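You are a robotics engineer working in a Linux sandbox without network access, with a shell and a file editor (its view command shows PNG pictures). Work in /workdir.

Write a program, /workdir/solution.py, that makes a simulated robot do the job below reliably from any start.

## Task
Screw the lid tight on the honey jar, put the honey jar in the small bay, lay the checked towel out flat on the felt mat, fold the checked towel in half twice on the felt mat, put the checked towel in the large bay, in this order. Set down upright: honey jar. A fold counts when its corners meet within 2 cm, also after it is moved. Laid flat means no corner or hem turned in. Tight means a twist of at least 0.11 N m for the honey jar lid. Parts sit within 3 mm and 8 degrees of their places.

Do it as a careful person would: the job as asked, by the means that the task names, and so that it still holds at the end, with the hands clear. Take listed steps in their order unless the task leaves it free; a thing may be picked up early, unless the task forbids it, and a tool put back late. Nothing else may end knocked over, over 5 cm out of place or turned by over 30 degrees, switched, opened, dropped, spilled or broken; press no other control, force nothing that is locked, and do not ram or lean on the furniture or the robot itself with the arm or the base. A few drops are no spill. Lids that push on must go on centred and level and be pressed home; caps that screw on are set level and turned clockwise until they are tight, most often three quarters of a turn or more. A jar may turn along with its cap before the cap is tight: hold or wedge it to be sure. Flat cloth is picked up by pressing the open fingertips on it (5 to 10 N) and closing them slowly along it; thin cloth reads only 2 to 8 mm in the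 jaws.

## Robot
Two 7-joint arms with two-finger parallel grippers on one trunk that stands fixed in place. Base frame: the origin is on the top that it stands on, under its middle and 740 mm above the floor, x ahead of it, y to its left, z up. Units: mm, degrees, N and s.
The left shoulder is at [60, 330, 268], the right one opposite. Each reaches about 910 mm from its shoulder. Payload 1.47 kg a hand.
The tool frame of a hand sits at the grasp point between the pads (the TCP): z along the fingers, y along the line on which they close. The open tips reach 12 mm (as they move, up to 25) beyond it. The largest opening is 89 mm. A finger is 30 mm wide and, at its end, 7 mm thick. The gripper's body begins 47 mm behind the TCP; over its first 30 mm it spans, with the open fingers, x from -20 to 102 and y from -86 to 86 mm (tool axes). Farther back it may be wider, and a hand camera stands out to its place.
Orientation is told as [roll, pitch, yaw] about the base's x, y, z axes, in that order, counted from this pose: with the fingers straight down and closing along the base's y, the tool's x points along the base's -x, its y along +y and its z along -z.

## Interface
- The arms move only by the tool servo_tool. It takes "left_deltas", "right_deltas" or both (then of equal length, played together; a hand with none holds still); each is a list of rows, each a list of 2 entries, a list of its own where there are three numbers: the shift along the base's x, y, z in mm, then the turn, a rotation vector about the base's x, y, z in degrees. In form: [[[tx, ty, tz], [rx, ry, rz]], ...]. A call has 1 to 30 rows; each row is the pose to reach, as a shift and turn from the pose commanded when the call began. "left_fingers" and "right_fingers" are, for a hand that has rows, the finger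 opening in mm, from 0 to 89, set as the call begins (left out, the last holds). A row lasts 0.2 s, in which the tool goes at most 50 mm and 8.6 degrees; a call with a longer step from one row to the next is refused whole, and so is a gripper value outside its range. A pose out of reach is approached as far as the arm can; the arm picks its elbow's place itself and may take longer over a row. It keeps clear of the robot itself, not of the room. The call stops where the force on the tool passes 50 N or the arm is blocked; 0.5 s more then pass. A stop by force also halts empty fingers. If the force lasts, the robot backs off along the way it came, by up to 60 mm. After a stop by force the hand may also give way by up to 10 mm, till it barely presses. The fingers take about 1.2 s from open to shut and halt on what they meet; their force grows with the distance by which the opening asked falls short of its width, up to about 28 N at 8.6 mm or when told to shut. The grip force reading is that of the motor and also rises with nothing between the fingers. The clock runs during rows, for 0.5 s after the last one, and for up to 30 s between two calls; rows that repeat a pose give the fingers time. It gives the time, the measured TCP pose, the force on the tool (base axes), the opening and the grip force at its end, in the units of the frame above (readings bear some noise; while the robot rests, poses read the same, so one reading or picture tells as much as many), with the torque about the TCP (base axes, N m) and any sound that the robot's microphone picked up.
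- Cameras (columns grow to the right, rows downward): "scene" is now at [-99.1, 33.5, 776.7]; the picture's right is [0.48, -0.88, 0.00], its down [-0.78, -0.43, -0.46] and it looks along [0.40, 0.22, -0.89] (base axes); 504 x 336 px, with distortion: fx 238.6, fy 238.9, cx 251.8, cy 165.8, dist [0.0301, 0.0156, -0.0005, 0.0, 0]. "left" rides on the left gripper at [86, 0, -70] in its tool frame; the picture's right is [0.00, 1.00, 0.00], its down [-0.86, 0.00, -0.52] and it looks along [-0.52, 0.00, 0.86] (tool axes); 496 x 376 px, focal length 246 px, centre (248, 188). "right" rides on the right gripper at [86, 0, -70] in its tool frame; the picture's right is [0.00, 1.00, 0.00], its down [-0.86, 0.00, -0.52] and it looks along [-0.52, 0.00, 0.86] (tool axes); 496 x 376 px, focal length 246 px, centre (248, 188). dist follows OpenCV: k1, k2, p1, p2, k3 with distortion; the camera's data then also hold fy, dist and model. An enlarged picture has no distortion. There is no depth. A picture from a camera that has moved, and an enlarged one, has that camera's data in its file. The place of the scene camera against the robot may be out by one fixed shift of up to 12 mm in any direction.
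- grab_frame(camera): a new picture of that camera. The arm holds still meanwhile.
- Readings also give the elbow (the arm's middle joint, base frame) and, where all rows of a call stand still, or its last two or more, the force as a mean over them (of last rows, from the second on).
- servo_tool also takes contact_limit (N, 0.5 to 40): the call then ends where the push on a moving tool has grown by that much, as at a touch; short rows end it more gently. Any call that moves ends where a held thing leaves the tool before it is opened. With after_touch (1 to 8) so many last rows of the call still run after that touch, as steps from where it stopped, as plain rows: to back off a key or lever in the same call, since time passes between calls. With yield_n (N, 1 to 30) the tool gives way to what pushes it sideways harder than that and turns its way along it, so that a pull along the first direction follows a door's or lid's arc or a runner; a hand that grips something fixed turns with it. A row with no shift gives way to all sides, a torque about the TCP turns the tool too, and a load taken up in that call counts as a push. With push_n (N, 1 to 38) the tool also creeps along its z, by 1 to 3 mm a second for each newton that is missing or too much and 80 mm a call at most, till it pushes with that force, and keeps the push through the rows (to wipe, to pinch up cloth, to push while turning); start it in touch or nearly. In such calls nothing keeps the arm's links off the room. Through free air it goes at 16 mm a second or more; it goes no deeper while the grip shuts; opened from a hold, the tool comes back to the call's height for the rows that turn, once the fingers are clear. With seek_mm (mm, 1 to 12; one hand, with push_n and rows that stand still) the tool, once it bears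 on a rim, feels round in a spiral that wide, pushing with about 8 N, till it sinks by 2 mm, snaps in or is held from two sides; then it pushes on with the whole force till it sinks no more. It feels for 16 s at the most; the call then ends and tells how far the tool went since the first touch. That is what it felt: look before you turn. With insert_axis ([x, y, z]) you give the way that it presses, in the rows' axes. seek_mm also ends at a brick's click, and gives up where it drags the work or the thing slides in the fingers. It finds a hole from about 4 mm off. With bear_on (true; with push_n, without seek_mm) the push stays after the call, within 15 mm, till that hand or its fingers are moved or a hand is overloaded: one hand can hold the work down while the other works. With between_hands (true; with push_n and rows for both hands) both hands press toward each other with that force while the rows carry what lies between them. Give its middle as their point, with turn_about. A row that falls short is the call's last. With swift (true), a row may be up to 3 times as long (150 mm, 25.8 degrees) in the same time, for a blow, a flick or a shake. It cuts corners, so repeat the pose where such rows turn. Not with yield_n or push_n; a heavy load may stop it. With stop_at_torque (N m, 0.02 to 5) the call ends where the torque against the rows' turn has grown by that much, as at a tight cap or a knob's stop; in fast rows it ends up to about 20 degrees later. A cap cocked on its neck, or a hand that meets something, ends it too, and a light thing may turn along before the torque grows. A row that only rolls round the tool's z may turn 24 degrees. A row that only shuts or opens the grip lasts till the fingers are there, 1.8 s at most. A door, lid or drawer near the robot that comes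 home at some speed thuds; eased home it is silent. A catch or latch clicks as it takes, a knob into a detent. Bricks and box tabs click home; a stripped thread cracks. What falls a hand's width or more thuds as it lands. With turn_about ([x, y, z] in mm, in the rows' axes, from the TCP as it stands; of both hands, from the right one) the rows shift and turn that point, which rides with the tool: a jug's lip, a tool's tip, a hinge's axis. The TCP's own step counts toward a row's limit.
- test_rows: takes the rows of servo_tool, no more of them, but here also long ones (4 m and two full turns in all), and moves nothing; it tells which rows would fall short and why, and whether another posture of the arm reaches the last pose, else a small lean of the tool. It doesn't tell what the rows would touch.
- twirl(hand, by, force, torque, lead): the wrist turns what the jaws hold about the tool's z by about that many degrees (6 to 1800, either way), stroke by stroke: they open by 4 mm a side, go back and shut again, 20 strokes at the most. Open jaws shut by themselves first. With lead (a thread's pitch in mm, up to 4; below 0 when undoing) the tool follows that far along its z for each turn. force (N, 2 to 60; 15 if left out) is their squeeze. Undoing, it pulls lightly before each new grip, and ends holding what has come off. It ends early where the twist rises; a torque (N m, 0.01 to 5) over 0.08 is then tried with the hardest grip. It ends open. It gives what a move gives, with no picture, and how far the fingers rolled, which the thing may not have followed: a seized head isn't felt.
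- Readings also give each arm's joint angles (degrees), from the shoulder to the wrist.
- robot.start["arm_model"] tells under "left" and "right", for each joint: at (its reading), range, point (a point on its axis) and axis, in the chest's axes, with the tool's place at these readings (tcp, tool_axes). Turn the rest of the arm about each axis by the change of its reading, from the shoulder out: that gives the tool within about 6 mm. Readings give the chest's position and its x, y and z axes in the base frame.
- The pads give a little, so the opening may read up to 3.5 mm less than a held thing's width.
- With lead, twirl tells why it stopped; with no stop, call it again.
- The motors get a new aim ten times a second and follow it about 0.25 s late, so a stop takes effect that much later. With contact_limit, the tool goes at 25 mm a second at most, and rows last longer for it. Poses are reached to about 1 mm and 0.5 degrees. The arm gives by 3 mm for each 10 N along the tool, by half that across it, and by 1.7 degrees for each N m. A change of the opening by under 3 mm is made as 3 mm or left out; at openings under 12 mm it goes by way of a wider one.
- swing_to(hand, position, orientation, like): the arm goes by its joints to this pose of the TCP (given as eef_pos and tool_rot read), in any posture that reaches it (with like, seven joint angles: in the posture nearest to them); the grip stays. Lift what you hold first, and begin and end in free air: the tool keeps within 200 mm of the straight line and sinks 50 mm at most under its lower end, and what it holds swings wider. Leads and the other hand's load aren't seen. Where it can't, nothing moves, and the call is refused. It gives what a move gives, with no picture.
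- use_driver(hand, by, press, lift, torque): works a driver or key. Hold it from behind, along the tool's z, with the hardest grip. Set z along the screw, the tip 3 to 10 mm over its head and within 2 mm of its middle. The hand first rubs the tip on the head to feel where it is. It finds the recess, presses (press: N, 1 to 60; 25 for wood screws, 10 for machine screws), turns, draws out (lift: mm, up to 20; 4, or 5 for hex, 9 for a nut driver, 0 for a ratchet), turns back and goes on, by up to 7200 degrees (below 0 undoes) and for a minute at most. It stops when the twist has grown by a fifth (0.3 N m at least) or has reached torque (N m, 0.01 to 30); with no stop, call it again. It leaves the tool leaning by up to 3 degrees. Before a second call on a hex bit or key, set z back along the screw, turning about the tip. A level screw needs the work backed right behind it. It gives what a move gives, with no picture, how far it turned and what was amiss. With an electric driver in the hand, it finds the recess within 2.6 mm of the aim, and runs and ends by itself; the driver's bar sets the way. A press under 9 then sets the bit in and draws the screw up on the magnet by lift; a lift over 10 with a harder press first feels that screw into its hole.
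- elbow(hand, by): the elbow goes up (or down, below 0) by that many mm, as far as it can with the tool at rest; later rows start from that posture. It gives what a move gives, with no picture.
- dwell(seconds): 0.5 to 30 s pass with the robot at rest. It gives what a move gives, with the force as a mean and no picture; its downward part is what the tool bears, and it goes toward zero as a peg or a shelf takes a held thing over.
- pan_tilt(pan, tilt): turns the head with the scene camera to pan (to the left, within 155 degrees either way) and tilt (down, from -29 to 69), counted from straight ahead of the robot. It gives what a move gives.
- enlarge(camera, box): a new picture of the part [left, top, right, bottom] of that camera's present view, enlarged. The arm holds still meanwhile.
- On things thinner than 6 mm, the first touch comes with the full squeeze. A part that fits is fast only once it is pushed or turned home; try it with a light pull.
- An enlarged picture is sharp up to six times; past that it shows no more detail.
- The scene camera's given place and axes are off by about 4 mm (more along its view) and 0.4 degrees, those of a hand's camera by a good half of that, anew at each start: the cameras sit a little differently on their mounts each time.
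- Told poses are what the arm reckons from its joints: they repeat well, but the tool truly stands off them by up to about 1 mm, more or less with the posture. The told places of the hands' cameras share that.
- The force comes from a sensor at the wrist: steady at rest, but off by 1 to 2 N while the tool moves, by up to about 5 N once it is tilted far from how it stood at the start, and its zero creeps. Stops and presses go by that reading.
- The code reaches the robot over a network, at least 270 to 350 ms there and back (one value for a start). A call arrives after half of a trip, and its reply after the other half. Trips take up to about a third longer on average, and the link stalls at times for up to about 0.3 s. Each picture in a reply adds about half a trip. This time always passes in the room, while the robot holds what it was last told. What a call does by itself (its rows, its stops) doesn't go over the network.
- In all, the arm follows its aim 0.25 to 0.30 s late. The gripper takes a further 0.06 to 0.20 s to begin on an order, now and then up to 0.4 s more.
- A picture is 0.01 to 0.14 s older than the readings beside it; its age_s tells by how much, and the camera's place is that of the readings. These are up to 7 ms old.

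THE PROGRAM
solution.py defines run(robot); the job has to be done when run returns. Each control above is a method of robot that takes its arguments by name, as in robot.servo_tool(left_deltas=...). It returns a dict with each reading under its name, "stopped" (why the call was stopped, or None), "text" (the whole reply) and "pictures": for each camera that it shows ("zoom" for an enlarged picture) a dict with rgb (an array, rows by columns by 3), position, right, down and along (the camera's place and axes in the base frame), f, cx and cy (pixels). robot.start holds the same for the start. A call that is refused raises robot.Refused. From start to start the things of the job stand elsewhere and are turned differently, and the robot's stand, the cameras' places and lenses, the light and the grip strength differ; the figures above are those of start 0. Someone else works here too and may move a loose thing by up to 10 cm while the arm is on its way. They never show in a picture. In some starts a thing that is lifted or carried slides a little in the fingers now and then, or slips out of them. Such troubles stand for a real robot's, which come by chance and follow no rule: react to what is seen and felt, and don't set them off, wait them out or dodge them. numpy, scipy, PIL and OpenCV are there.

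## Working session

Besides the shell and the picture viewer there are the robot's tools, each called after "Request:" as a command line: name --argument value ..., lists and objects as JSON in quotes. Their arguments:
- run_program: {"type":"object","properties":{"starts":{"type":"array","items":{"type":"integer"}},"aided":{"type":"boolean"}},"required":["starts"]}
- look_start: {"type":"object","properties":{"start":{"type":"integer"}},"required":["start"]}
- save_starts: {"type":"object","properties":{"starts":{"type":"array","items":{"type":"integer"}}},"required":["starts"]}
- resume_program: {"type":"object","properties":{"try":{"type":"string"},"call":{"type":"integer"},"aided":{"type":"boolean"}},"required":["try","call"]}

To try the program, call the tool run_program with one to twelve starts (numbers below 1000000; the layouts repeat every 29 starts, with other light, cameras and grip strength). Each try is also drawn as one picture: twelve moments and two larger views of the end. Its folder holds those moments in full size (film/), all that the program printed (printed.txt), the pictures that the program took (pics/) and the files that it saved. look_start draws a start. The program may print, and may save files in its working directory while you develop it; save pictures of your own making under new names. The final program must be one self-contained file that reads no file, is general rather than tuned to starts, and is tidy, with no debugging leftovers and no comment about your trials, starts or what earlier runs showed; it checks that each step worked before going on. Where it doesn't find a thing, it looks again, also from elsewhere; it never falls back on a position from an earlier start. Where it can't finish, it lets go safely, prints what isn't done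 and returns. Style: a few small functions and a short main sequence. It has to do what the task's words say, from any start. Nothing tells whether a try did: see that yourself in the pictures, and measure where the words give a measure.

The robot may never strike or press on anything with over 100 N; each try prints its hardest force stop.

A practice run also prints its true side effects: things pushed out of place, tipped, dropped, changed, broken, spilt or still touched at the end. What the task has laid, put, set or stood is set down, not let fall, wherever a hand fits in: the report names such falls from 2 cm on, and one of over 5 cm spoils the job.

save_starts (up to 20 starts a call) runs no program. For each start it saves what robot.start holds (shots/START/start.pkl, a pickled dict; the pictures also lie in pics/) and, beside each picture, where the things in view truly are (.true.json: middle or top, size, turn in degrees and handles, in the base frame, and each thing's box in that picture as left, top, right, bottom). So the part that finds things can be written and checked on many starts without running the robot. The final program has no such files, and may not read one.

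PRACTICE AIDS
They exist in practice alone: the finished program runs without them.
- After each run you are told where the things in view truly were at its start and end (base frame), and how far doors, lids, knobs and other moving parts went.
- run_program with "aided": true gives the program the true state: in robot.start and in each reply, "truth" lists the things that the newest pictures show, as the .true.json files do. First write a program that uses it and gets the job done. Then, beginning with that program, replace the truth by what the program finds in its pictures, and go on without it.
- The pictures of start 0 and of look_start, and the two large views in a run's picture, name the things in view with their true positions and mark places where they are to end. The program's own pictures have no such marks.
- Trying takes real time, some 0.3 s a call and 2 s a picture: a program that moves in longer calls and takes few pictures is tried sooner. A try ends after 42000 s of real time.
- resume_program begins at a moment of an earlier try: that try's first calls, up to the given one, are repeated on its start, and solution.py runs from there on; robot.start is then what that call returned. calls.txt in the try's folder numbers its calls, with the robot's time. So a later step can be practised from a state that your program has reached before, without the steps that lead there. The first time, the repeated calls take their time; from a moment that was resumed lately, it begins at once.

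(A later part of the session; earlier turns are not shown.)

View /workdir/tmp/m.png

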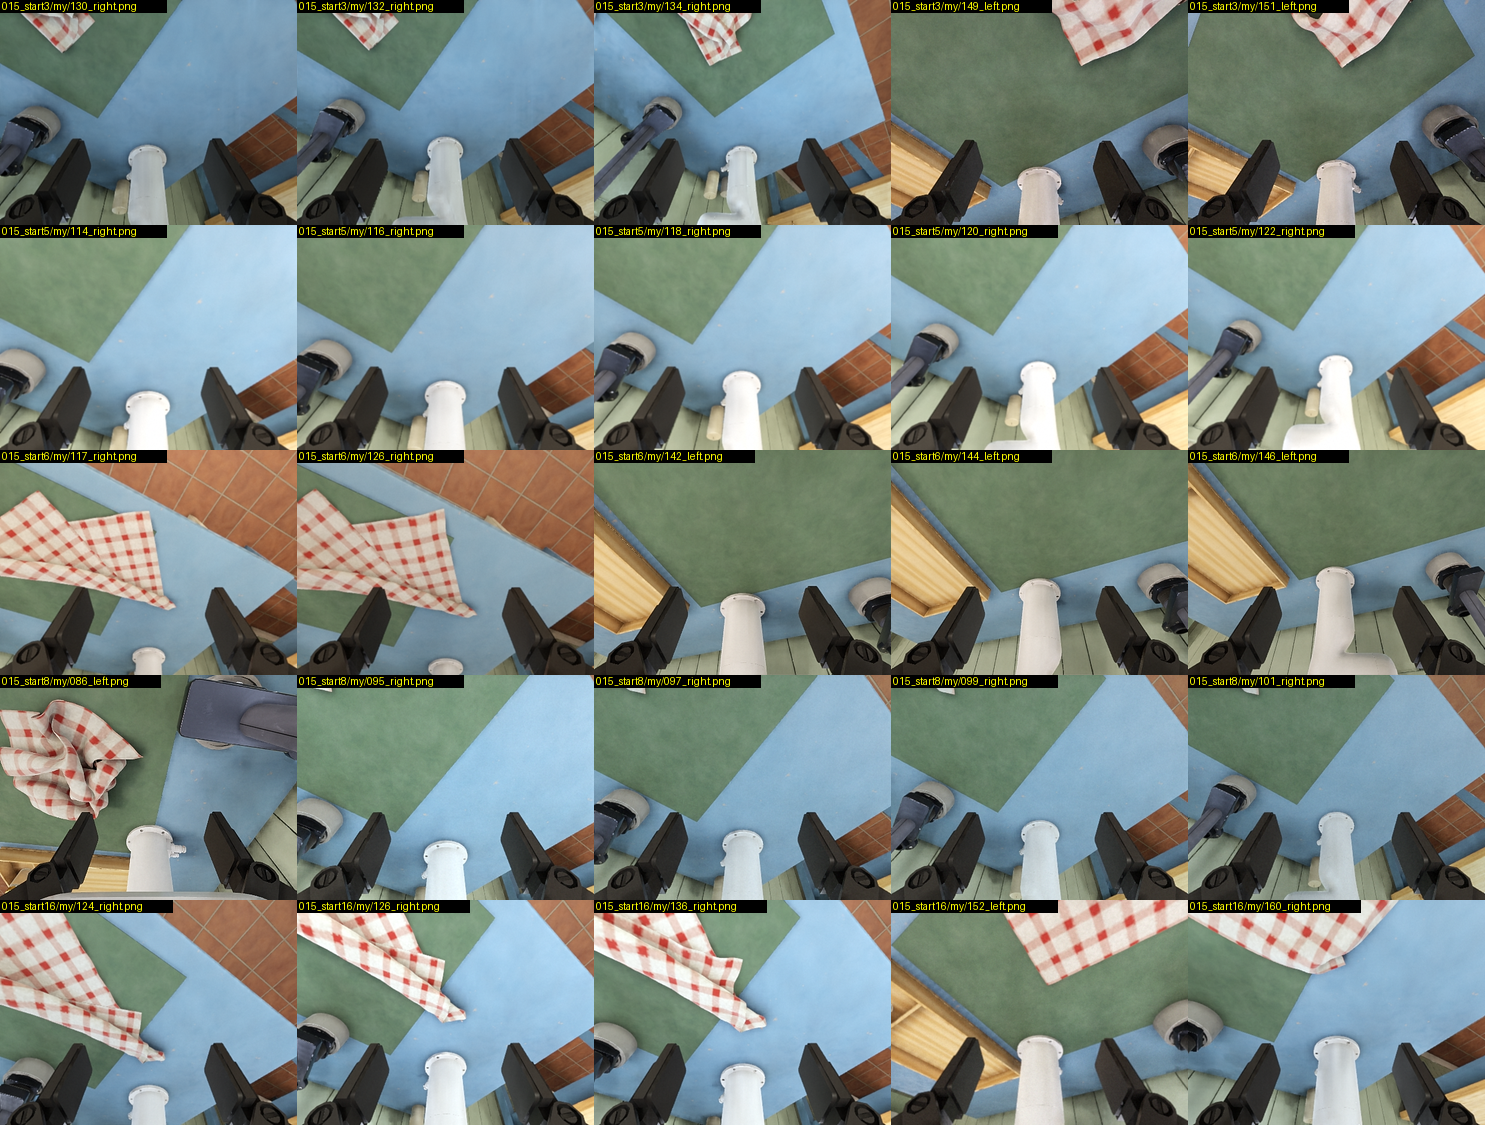

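```bash
cd /workdir; ls; wc -l src/*.py; cat src/a_motion.py; cat src/c_moves.py
```

```text
__pycache__
dev.py
kin.py
lib.py
mont.py
pics
runs
shots
solution.py
src
start0
tmp
vis.py
  203 src/a_motion.py
  159 src/b_vision.py
   62 src/c_moves.py
  198 src/d_jar.py
  245 src/e_towel.py
  867 total
"""Close the honey jar, stow it, then spread, fold and stow the checked towel."""
import cv2
import numpy as np
from scipy.spatial.transform import Rotation

HANDS = ("left", "right")
OTHER = {"left": "right", "right": "left"}
SIDE = {"left": 1, "right": -1}
SHOULDER = {hand: np.array([60.0, 330.0 * SIDE[hand], 268.0]) for hand in HANDS}
UPPER_ARM, FOREARM, WRIST_OFFSET, HAND_LENGTH = 297.6, 351.0, 76.0, 247.0
FINGER_REACH, FINGER_HALF_WIDTH = 24.5, 15.0
FINGERS_DOWN = np.diag([-1.0, 1.0, -1.0])
OPEN = 89
PEDESTALS = [(SHOULDER["left"][:2], 67), (SHOULDER["right"][:2], 67), (np.array([15.0, 0.0]), 85)]

LID_WIDTH, LID_HEIGHT, JAR_HEIGHT, HONEY_LEVEL = 49.0, 12.0, 62.0, 56.0
TOWEL_SIZE = (300.0, 450.0)
MAT_SIZE, MAT_TOP = (410.0, 550.0), 3.0
TRAY_SIZE, TRAY_HEIGHT, TRAY_FLOOR = (400.0, 244.0), 40.0, 6.0
TRAY_DIVIDER, SMALL_BAY, LARGE_BAY = 107.0, 152.0, -45.0


class Trouble(Exception):
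    """A step did not work."""


# ---------------------------------------------------------------- poses
# A pose is [x, y, z, tilt about x, tilt about y, yaw]: the hand points down,
# turns by the yaw, and is then tilted by that rotation vector.

def unit(v):
    return np.asarray(v, float) / max(np.linalg.norm(v), 1e-9)


def heading(v):
    return np.degrees(np.arctan2(v[1], v[0]))


def direction(angle):
    return np.array([np.cos(np.radians(angle)), np.sin(np.radians(angle))])


def bearing(hand, point):
    return heading(np.asarray(point[:2]) - SHOULDER[hand][:2])


def radius(hand, point):
    return np.linalg.norm(np.asarray(point[:2]) - SHOULDER[hand][:2])


def rotation(pose):
    tilt = Rotation.from_rotvec([pose[3], pose[4], 0], degrees=True)
    return tilt * Rotation.from_euler("z", pose[5], degrees=True)


def tool_axes(pose):
    return rotation(pose).as_matrix() @ FINGERS_DOWN


def placed(pose, xy=None, z=None):
    """The pose moved to another place or height, turned as before."""
    pose = np.array(pose, float)
    if xy is not None:
        pose[:2] = xy[:2]
    if z is not None:
        pose[2] = z
    return pose


def across(v):
    return np.array([-v[1], v[0]])


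def yaw_along(line, about):
    """The yaw nearest to `about` at which the fingers close across the line."""
    return about + (heading(line) - about + 90) % 180 - 90


def reach(hand, point, yaw, axis=None, lean=0):
    """A pose at the point, tilted about the axis no further from `lean` than the arm needs.

    The wrist must be neither too near the shoulder nor too far from it, and the
    elbow must stay ahead of the wall behind the robot.
    """
    out = np.append(direction(bearing(hand, point)), 0)
    axis = np.array([out[1], -out[0], 0]) if axis is None else np.append(axis[:2], 0)
    angles = np.arange(-60.0, 61.0)
    along = Rotation.from_rotvec(np.outer(angles, axis), degrees=True).apply([0, 0, -1])
    offset = out - (along @ out)[:, None] * along
    offset /= np.linalg.norm(offset, axis=1, keepdims=True)
    wrist = np.asarray(point) - HAND_LENGTH * along - WRIST_OFFSET * offset - SHOULDER[hand]
    span, level = np.linalg.norm(wrist, axis=1), np.hypot(wrist[:, 0], wrist[:, 1])
    bend = np.arccos(np.clip((UPPER_ARM**2 + span**2 - FOREARM**2) / (2 * UPPER_ARM * span), -1, 1))
    rise = np.arctan2(wrist[:, 2], level) + bend
    elbow_x = SHOULDER[hand][0] + UPPER_ARM * np.cos(rise) * wrist[:, 0] / np.maximum(level, 1)
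    strain = np.maximum(0, 165 - span) + np.maximum(0, span - 620) + np.maximum(0, -55 - elbow_x)
    strain += np.maximum(0, 100 - wrist @ out)
    angle = angles[np.argmin(strain + 0.05 * np.abs(angles - lean))]
    return np.array([*point, *(angle * axis[:2]), yaw], float)


def touching_point(pose):
    """Where on the finger ends, in the tool's axes, a hand in this pose bears on the table."""
    slant = np.clip(tool_axes(pose)[2, 0] / 0.3, -1, 1)
    return np.array([-0.6 * FINGER_HALF_WIDTH * slant, 0, FINGER_REACH])


def tip_offset(pose, point=None):
    """From the TCP to that point of the finger ends, taken at their lowest height."""
    axes = tool_axes(pose)
    offset = axes @ (touching_point(pose) if point is None else point)
    offset[2] = FINGER_REACH * axes[2, 2] - FINGER_HALF_WIDTH * abs(axes[2, 0])
    return offset


def tips_at(pose, xy, z, point=None):
    """The pose shifted so that the finger ends come to this place and height."""
    return np.append(np.append(xy, z) - tip_offset(pose, point), pose[3:])


# ---------------------------------------------------------------- the robot

class Rig:
    """The robot with its latest readings, moved by absolute poses."""

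    def __init__(self, robot):
        self.robot = robot
        self.state = dict(robot.start)
        self.pinched = {}

    def call(self, name, **args):
        try:
            reply = getattr(self.robot, name)(**args)
        except self.robot.Refused as refusal:
            raise Trouble(f"{name} was refused: {refusal}")
        self.state.update(reply)
        return reply

    def read(self, hand, name):
        return np.array(self.state[f"{hand}_{name}"], float)

    def width(self, hand):
        return self.state[f"{hand}_gripper_width"]

    def pose(self, hand):
        point = self.read(hand, "eef_pos")
        turn = Rotation.from_euler("xyz", self.read(hand, "tool_rot"), degrees=True)
        up = turn.apply([0, 0, 1])
        axis = unit(np.cross([0, 0, 1], up))
        tilt = Rotation.from_rotvec(axis * np.arccos(np.clip(up[2], -1, 1)))
        yaw = heading((tilt.inv() * turn).apply([1, 0, 0]))
        wound = bearing(hand, point) + 180 + SIDE[hand] * self.read(hand, "joint angles")[6]
        yaw = wound + (yaw - wound + 180) % 360 - 180
        return np.array([*point, *tilt.as_rotvec(degrees=True)[:2], yaw])

    def move(self, ways, fingers=None, step=45, turn=8, rest=0, may_stop=False, **options):
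        """Take each hand through its list of poses, in step with the other."""
        rows = {hand: [self.pose(hand)] for hand in ways}
        for goals in zip(*ways.values()):
            gaps = [goal - rows[hand][-1] for hand, goal in zip(ways, goals)]
            count = max(max(np.linalg.norm(g[:3]) / step, np.linalg.norm(g[3:]) / turn) for g in gaps)
            for hand, goal in zip(ways, goals):
                rows[hand] += list(np.linspace(rows[hand][-1], goal, int(count) + 2)[1:])
        for hand in ways:
            rows[hand] += rows[hand][-1:] * rest
        for first in range(0, len(next(iter(rows.values()))) - 1, 30):
            args = {f"{hand}_fingers": width for hand, width in (fingers or {}).items()}
            for hand in ways:
                base, *poses = rows[hand][first:first + 31]
                args[f"{hand}_deltas"] = [self.row(base, pose) for pose in poses]
            stopped = self.call("servo_tool", **args, **options)["stopped"]
            if stopped and not may_stop:
                raise Trouble(stopped)
            if stopped:
                return stopped
        return None

    @staticmethod
    def row(base, pose):
        turn = (rotation(pose) * rotation(base).inv()).as_rotvec(degrees=True)
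        return [(pose[:3] - base[:3]).tolist(), turn.tolist()]

    def go(self, hand, *poses, fingers=None, **options):
        return self.move({hand: poses}, None if fingers is None else {hand: fingers}, **options)

    def grip(self, hands, width, rows=1, **options):
        """Set the opening with the hands at rest."""
        for hand in hands:
            options[f"{hand}_deltas"] = [[[0, 0, 0], [0, 0, 0]]] * rows
            options[f"{hand}_fingers"] = width
        self.call("servo_tool", **options)

    def swing(self, hand, pose, like=None):
        """Go to the pose by the joints, ending with the elbow up unless told otherwise."""
        angle = bearing(hand, pose)
        like = like or [-SIDE[hand] * angle, 0, 0, 130, 0, 60, SIDE[hand] * (pose[5] - angle - 180)]
        reply = self.call("swing_to", hand=hand, position=pose[:3].tolist(), like=[float(a) for a in like],
                          orientation=rotation(pose).as_euler("xyz", degrees=True).tolist())
        if reply["stopped"]:
            raise Trouble(reply["stopped"])

    def picture(self, camera):
        return self.call("grab_frame", camera=camera)["pictures"][camera]
# ---------------------------------------------------------------- getting about

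CLEAR_HEIGHT = 140


def withdraw(rig, hand):
    """Draw the hand back along its fingers until it is above the things on the table."""
    pose = rig.pose(hand)
    back = -tool_axes(pose)[:, 2]
    if pose[2] < CLEAR_HEIGHT - 10:
        rig.go(hand, pose + np.append(back * (CLEAR_HEIGHT - pose[2]) / max(back[2], 0.7), [0, 0, 0]))


def travel(rig, hand, pose):
    """Bring the empty hand, wide open, to a pose above the table."""
    withdraw(rig, hand)
    gap = pose - rig.pose(hand)
    if np.linalg.norm(gap[:3]) < 200 and np.linalg.norm(gap[3:]) < 50:
        rig.go(hand, pose, fingers=OPEN)
        return
    rig.swing(hand, pose)
    if rig.width(hand) < OPEN - 2:
        rig.grip([hand], OPEN)


def park(rig, hand):
    point = [340, 580 * SIDE[hand], 250]
    if np.linalg.norm(rig.pose(hand)[:3] - point) > 20:
        travel(rig, hand, reach(hand, point, bearing(hand, point) + 180))


def look(rig, hand, xy, z, yaw=None):
    travel(rig, hand, reach(hand, [*xy[:2], z], bearing(hand, xy) + 180 if yaw is None else yaw))
    return rig.picture(hand)


def search(rig, hand, name, finder, viewpoints):
    """Look from one viewpoint after another until the finder sees the thing."""
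    for x, y, z, yaw in viewpoints:
        found = finder(look(rig, hand, (x, y), z, yaw))
        if found is not None:
            return found
    raise Trouble(f"the {name} was not found")


def lower(rig, hand, pose, force):
    """Go gently to the pose or to the first touch, and tell the height reached."""
    rig.go(hand, pose, contact_limit=force, may_stop=True)
    return rig.pose(hand)[2]


def survey(rig):
    """Find the mat and the tray."""
    park(rig, "right")
    mat = search(rig, "left", "felt mat", find_mat,
                 [(440, 160, 430, 180), (400, 60, 430, 180), (460, 260, 430, 180), (330, 0, 430, 130)])
    return mat, locate_tray(rig, mat.at(10, 425))


def locate_tray(rig, near):
    shifts = [(120, 0, 400, 180), (160, -60, 430, 180), (60, 60, 400, 230), (100, -150, 430, 150)]
    return search(rig, "left", "tray", find_tray, np.add(shifts, [*near, 0, 0]))
```

```bash
cd /workdir; cat src/b_vision.py; cat src/d_jar.py
```

```text
# ---------------------------------------------------------------- seeing

OPEN_FINGER = np.array([[0, 376], [0, 325], [55, 305], [118, 216], [158, 216], [170, 275], [145, 376]])


def colour_cast(rgb):
    """How much too warm the picture is, judged by its coolest parts: the table and the mat."""
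    pixels = cv2.blur(np.float32(rgb), (5, 5))[::3, ::3]
    pixels = pixels[pixels[..., 1] > 60] + 8
    return np.percentile(np.log(pixels[:, 0] / pixels[:, 1]), 10) + 0.22 if len(pixels) else 0.0


class View:
    """A hand camera's picture redrawn as a map of one level: rows along x, columns along y."""

    def __init__(self, picture, centre, half, z, step=1.0):
        self.step, self.origin = step, np.asarray(centre[:2], float) - half
        rows, columns = np.mgrid[:int(2 * half / step), :int(2 * half / step)]
        self.xy = self.origin + step * np.stack([rows, columns], -1)
        ray = np.dstack([self.xy, np.full(rows.shape, z)]) - picture["position"]
        depth = np.maximum(ray @ picture["along"], 1)
        u = np.float32(ray @ picture["right"] / depth * picture["f"] + picture["cx"] - 0.5)
        v = np.float32(ray @ picture["down"] / depth * picture["f"] + picture["cy"] - 0.5)
        clear = np.full(picture["rgb"].shape[:2], 255, np.uint8)
        cv2.fillPoly(clear, [OPEN_FINGER, OPEN_FINGER * [-1, 1] + [clear.shape[1], 0]], 0)
        self.seen = cv2.remap(clear, u, v, cv2.INTER_LINEAR) == 255
        self.rgb = cv2.remap(np.float32(picture["rgb"]), u, v, cv2.INTER_LINEAR, borderMode=cv2.BORDER_REPLICATE)
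        logs = np.log(cv2.GaussianBlur(self.rgb, (0, 0), 1.0 / step) + 8)
        cast = colour_cast(picture["rgb"])
        self.red = logs[..., 0] - logs[..., 1] - cast
        self.blue = logs[..., 2] - logs[..., 1] + 0.6 * cast

    def outline(self, mask):
        """The points round the largest patch of the mask, or None."""
        contours, _ = cv2.findContours(np.uint8(mask), cv2.RETR_EXTERNAL, cv2.CHAIN_APPROX_NONE)
        if not contours:
            return None
        return self.origin + self.step * max(contours, key=cv2.contourArea)[:, 0, ::-1]

    def opened(self, mask, size):
        """The mask without what is narrower than the size."""
        brush = np.ones((round(size / self.step) | 1,) * 2, np.uint8)
        return cv2.morphologyEx(np.uint8(mask), cv2.MORPH_OPEN, brush) > 0

    def within(self, polygon):
        mask = np.zeros(self.seen.shape, np.uint8)
        cv2.fillConvexPoly(mask, np.int32(np.round((polygon - self.origin) / self.step))[:, ::-1], 1)
        return mask > 0

    def mean_round(self, layer, size):
        brush = cv2.getStructuringElement(cv2.MORPH_ELLIPSE, (round(size / self.step) | 1,) * 2)
        return cv2.filter2D(np.float32(layer), -1, brush / brush.sum())


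class Box:
    """A rectangle on the table, its first axis pointing away from the robot, its second to the left."""

    def __init__(self, points):
        corners = cv2.boxPoints(cv2.minAreaRect(np.float32(points))).astype(float)
        ahead = max(np.roll(corners, 1, 0) - corners, key=lambda side: unit(side)[0])
        self.axes = np.array([unit(ahead), direction(heading(ahead) + 90)])
        self.centre = corners.mean(0)
        self.size = np.ptp(corners @ self.axes.T, axis=0)

    def at(self, ahead, left):
        return self.centre + np.array([ahead, left]) @ self.axes

    def local(self, points):
        return (np.asarray(points)[..., :2] - self.centre) @ self.axes.T

    def measures(self, size, slack):
        return np.abs(np.sort(self.size) - np.sort(size)).max() < slack


def find_lid(picture, near, half, z):
    """The middle of a gold circle of the lid's size at this height, or None."""
    view = View(picture, near, half + 35, z, 0.5 if half < 150 else 1.0)
    smooth = cv2.GaussianBlur(view.rgb, (0, 0), 0.6 / view.step)
    dx, dy = np.gradient(smooth, view.step, axis=(0, 1))
    edge = ((dx + 1j * dy) ** 2).sum(-1) / ((dx**2 + dy**2).sum(-1) + 60)
    span = np.arange(-30, 30.1, view.step)
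    spoke = span[:, None] + 1j * span
    ring = np.exp(-0.5 * ((np.abs(spoke) - LID_WIDTH / 2) / 0.6) ** 2)
    ring = ring / ring.sum() * np.exp(2j * np.angle(spoke))
    roundness = cv2.filter2D(edge.real, -1, ring.real) + cv2.filter2D(edge.imag, -1, ring.imag)
    gold = view.mean_round((view.blue < -0.25) & (view.red < 0.38), 44) > 0.3
    roundness *= gold
    best = np.unravel_index(roundness.argmax(), roundness.shape)
    return view.xy[best] if roundness[best] > 0.5 else None


def find_open_jar(picture, near, half, lid=None):
    """The middle of the honey that shows through the jar's mouth, or None. The lid's top is left out."""
    view = View(picture, near, half + 35, HONEY_LEVEL, 0.5 if half < 150 else 1.0)
    amber = np.where(view.seen & (view.red > 0.15), view.red - view.blue, 0)
    if lid is not None:
        camera = np.asarray(picture["position"])
        scale = (camera[2] - HONEY_LEVEL) / (camera[2] - lid[2])
        amber[np.linalg.norm(view.xy - (camera + (lid - camera) * scale)[:2], axis=-1) < 31 * scale] = 0
    core = view.mean_round(amber, 16)
    close = np.linalg.norm(view.xy - view.xy[np.unravel_index(core.argmax(), core.shape)], axis=-1) < 28
    patch = view.opened(close & (amber > 0.8 * core.max()), 5)
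    if core.max() < 1.1 or not 350 < patch.sum() * view.step**2 < 1700 or view.seen[close].mean() < 0.9:
        return None
    return view.xy[patch].mean(0)


def table_area(view):
    """Where the table and the mat lie, with all that is on them."""
    bare = view.opened(view.seen & (view.red < -0.08) & (view.rgb[..., 1] > 50), 12)
    _, labels, stats, _ = cv2.connectedComponentsWithStats(np.uint8(bare))
    wide = bare & (stats[labels, cv2.CC_STAT_AREA] * view.step**2 > 4000)
    return view.within(cv2.convexHull(np.float32(view.xy[wide]))[:, 0]) if wide.any() else wide


def find_mat(picture):
    view = View(picture, picture["position"], 750, MAT_TOP, 1.5)
    outline = view.outline(view.opened(view.seen & (view.red < -0.08) & (view.blue < -0.07), 10))
    mat = None if outline is None else Box(outline)
    return mat if mat and mat.measures(MAT_SIZE, 25) else None


def find_tray(picture):
    """The tray's rim, with its first axis pointing to the end that has the small bay."""
    view = View(picture, picture["position"], 500, TRAY_HEIGHT)
    outline = view.outline(view.opened(view.seen & table_area(view) & (view.red > 0) & (view.blue < -0.2), 9))
    tray = None if outline is None else Box(outline)
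    if not tray or not tray.measures(TRAY_SIZE, 14):
        return None
    if tray.size[1] > tray.size[0]:
        tray.axes = np.array([tray.axes[1], -tray.axes[0]])
    along, across = np.moveaxis(tray.local(view.xy), -1, 0)
    ridges = np.abs(np.dstack(np.gradient(cv2.GaussianBlur(view.rgb[..., 1], (0, 0), 2))) @ tray.axes[0])
    ends = [ridges[(np.abs(along - end * TRAY_DIVIDER) < 20) & (np.abs(across) < 80)].mean() for end in (1, -1)]
    tray.axes *= np.sign(ends[0] - ends[1])
    return tray


def find_towel(picture, tray, near, half, z=MAT_TOP):
    """The towel's outline on the table, or None."""
    view = View(picture, near, half, z, 1.0 if half < 250 else 1.5)
    cloth = view.seen & table_area(view) & (view.red > -0.06)
    camera = np.asarray(picture["position"])
    for height in np.arange(0, min(camera[2], 340), 20):
        sight = view.xy + (camera[:2] - view.xy) * (height - z) / (camera[2] - z)
        for centre, size in PEDESTALS:
            cloth &= np.linalg.norm(sight - centre, axis=-1) > size
        if height <= TRAY_HEIGHT:
            cloth &= (np.abs(tray.local(sight)) > np.array(TRAY_SIZE) / 2 + 10).any(-1)
    _, labels = cv2.connectedComponents(np.uint8(view.opened(cloth, 3)))
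    striped = np.bincount(labels[cloth & (view.red > 0.3)], minlength=labels.max() + 1) * view.step**2 > 150
    return view.outline(striped[labels] & (labels > 0))


def tip_of(outline, toward):
    """The outline's furthest point that way, and the direction from it into the cloth."""
    ring = np.roll(outline, -np.argmax(outline @ toward), axis=0)
    sides = [unit(way[np.argmax(np.linalg.norm(way - ring[0], axis=1) > 45)] - ring[0]) for way in (ring, ring[::-1])]
    return ring[0], unit(sum(sides) - 0.2 * unit(toward))
# ---------------------------------------------------------------- the jar

LID_LOOSE, LID_TIGHT = 67.0, 64.0
TWIST_WANTED = 0.165
JAR_VIEWPOINTS = [(420, -230, 330, 190), (330, -80, 330, 220), (400, -360, 330, 150), (430, 0, 330, 180)]


def lid_on_table(picture, near, half):
    return find_lid(picture, near, half, LID_HEIGHT)


def lid_on_jar(picture, near, half):
    return find_lid(picture, near, half, (LID_LOOSE + LID_TIGHT) / 2)


def search_table(rig, hand, name, finder):
    return search(rig, hand, name, lambda picture: finder(picture, (310, -220), 290), JAR_VIEWPOINTS)


def locate(rig, hand, name, finder, near, turn=180):
    """Hover over the thing until it is seen right under the hand."""
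    for _ in range(5):
        if near is None:
            near = search_table(rig, hand, name, finder)
        seen = finder(look(rig, hand, near, CLEAR_HEIGHT, bearing(hand, near) + turn), near, 110)
        if seen is not None and np.linalg.norm(seen - near) < 15:
            return seen
        near = seen
    raise Trouble(f"the {name} was not found from close by")


def grasp(rig, hand, name, xy, top, tips):
    """Take a round thing from above, with the finger ends at the given height."""
    pose = reach(hand, [*xy, tips + FINGER_REACH], rig.pose(hand)[5])
    rig.go(hand, tips_at(pose, xy, top + 12), fingers=72)
    low = tips_at(pose, xy, tips)
    if lower(rig, hand, low, 6) > low[2] + 4:
        raise Trouble(f"the fingers landed on something at the {name}")
    rig.grip([hand], 0)
    check_holds(rig, hand, name)
    return rig.pose(hand)


def check_holds(rig, hand, name):
    if not 44 < rig.width(hand) < 56:
        raise Trouble(f"the {name} is not in the {hand} hand")


def set_down(rig, hand, name, pose):
    """Lower the held thing to about this pose, and let go once it stands."""
    rig.go(hand, placed(pose, z=pose[2] + 16))
    check_holds(rig, hand, name)
    height = lower(rig, hand, placed(pose, z=pose[2] - 10), 2.5)
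    rig.grip([hand], 70)
    withdraw(rig, hand)
    return height


def clear_spots(mat):
    """Places beside the mat that suit both arms, the best first."""
    edge = mat.at(0, -MAT_SIZE[1] / 2)[1]
    return [np.array([x, min(edge - 45, -130) - y]) for y in (0, 70, 140) for x in (350, 385, 315)]


def make_room(rig, mat, jar, lid):
    """Move the open jar to where the hand can stand upright over it and get at the lid."""
    if radius("right", jar) > 255 and np.linalg.norm(jar - lid) > 125:
        return jar
    spot = max(clear_spots(mat), key=lambda spot: min(np.linalg.norm(spot - lid), 140))
    jar = locate(rig, "right", "jar", lambda *view: find_open_jar(*view, np.append(lid, LID_HEIGHT)), jar)
    start = grasp(rig, "right", "jar", jar, JAR_HEIGHT, 22)
    end = placed(start, start[:2] + spot - jar)
    rig.go("right", placed(start, z=start[2] + 25), rest=1)
    rig.go("right", placed(end, z=end[2] + 25), step=30)
    set_down(rig, "right", "jar", end)
    return spot


def aim_lid(rig, held, lid, jar):
    """Carry the lid over the jar and tell the pose in which it would lie on the neck."""
    for _ in range(4):
        above = placed(held, held[:2] + jar - lid, held[2] + 130)
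        rig.go("right", above)
        check_holds(rig, "right", "lid")
        picture = rig.picture("right")
        top = np.append(jar, LID_HEIGHT + 130)
        seen = find_open_jar(picture, jar, 130, top)
        if seen is None:
            break
        if np.linalg.norm(seen - jar) < 15:
            # The jaws centre the lid, so its seeming offset between them is the camera's error.
            sideways, in_hand = tool_axes(above)[:2, 1], find_lid(picture, jar, 10, top[2])
            error = 0 if in_hand is None else (in_hand - rig.pose("right")[:2]) @ sideways
            return placed(held, held[:2] + seen - lid - error * sideways, held[2] + LID_LOOSE - LID_HEIGHT)
        jar = seen
    rig.go("right", placed(held, z=held[2] + 130))
    set_down(rig, "right", "lid", held)
    raise Trouble("the jar was not where it had been")


def put_lid_on(rig, mat):
    """Lay the lid on the jar, unless it is there already, and tell where the jar stands."""
    def both(picture, near, half):
        capped, lid = lid_on_jar(picture, near, half), lid_on_table(picture, near, half)
        if lid is None:
            return None if capped is None else (capped, None)
        jar = find_open_jar(picture, near, half, np.append(lid, LID_HEIGHT))
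        return None if jar is None else (jar, lid)

    jar, lid = search_table(rig, "right", "jar with its lid", both)
    if lid is None:
        return jar
    jar = make_room(rig, mat, jar, lid)
    lid = locate(rig, "right", "lid", lid_on_table, lid)
    held = grasp(rig, "right", "lid", lid, LID_HEIGHT, 1.5)
    rig.go("right", placed(held, held[:2] + 30 * direction(bearing("right", held)), held[2] + 100))
    seat = aim_lid(rig, held, lid, jar)
    set_down(rig, "right", "lid", seat)
    return seat[:2] + lid - held[:2]


def run_lid_down(rig, jar):
    """Turn the lid down its thread and lift the jar by it."""
    jar = locate(rig, "right", "lid on the jar", lid_on_jar, jar, turn=335)
    empty = rig.read("right", "force")[2]
    grasp(rig, "right", "lid", jar, LID_LOOSE, LID_LOOSE - LID_HEIGHT + 1)
    rig.grip(["right"], 0, rows=2, push_n=4)
    for _ in range(2):
        rig.call("servo_tool", right_deltas=[[[0, 0, 0], [0, 0, -14 * row]] for row in range(1, 11)], push_n=4)
    standing = rig.pose("right") * [1, 1, 1, 0, 0, 1]
    rig.go("right", placed(standing, z=standing[2] + 10), rest=3)
    if empty - rig.read("right", "force")[2] < 1.1:
        raise Trouble("the lid did not take the thread")
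    return standing


def twist(rig):
    rig.grip(["right"], 0, rows=4)
    return rig.read("right", "ft_torque")[2]


def turn_lid_tight(rig):
    """Turn the lid of the jar that the left hand holds until the wrist feels enough twist."""
    slack = twist(rig)
    for _ in range(24):
        if rig.read("right", "joint angles")[6] > 152:
            rig.grip(["right"], 66)
            rig.go("right", rig.pose("right") + [0, 0, 0, 0, 0, 80])
            rig.grip(["right"], 0)
        rig.call("servo_tool", right_deltas=[[[0, 0, -0.03 * row], [0, 0, -3 * row]] for row in range(1, 7)],
                 stop_at_torque=0.13)
        if abs(twist(rig) - slack) > TWIST_WANTED:
            return True
    return False


def close_jar(rig, mat):
    """Screw the lid on with the right hand while the left holds the jar, and tell where it stands."""
    park(rig, "left")
    standing = run_lid_down(rig, put_lid_on(rig, mat))
    spot = clear_spots(mat)[0]
    rig.go("right", placed(standing, z=105), placed(standing, spot, 105), placed(standing, spot, 205), step=30)
    check_holds(rig, "right", "jar")
    side = np.array([*spot, 150, -90, 0, 270])
    beside = placed(side, spot + [0, 120], 210)
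    rig.swing("left", beside, like=[35, 10, 0, 145, 115, 79, 23])
    side[5] = beside[5] = yaw_along([0, 1], rig.pose("left")[5])
    rig.go("left", placed(side, spot + [0, 60]), side, fingers=80)
    rig.grip(["left"], 0)
    tight = 44 < rig.width("left") < 56 and turn_lid_tight(rig)
    rig.grip(["left"], 80)
    rig.go("left", placed(side, spot + [0, 60]), beside)
    set_down(rig, "right", "jar", placed(rig.pose("right") * [1, 1, 1, 0, 0, 1], z=standing[2]))
    if not tight:
        raise Trouble("the lid did not get tight")
    return spot


def stow_jar(rig, tray, jar):
    """Stand the closed jar in the small bay."""
    park(rig, "right")
    tray = locate_tray(rig, tray.centre)
    bay = tray.at(SMALL_BAY, 0)
    jar = locate(rig, "left", "jar", lid_on_jar, jar)
    start = grasp(rig, "left", "jar", jar, LID_TIGHT, 24)
    end = np.array([*bay, start[2] + TRAY_FLOOR, *start[3:5], yaw_along(tray.axes[0], 180)])
    rig.go("left", placed(start, z=165), rest=1)
    rig.go("left", placed(end, [400, (jar[1] + bay[1]) / 2], 165), placed(end, z=165), rest=1)
    rig.go("left", placed(end, z=end[2] + TRAY_HEIGHT + 5))
    if lower(rig, "left", placed(end, z=end[2] + 16), 3) > end[2] + 20:
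        rig.go("left", placed(end, z=165), placed(end, [400, (jar[1] + bay[1]) / 2], 165), placed(start, z=165))
        set_down(rig, "left", "jar", start)
        raise Trouble("the jar met something above the bay")
    set_down(rig, "left", "jar", end)
    seen = find_lid(look(rig, "left", bay, CLEAR_HEIGHT + 20, end[5]), bay, 40, LID_TIGHT + TRAY_FLOOR)
    if seen is None or np.linalg.norm(seen - bay) > 20:
        raise Trouble("the jar is not seen standing in the small bay")
    return tray
```

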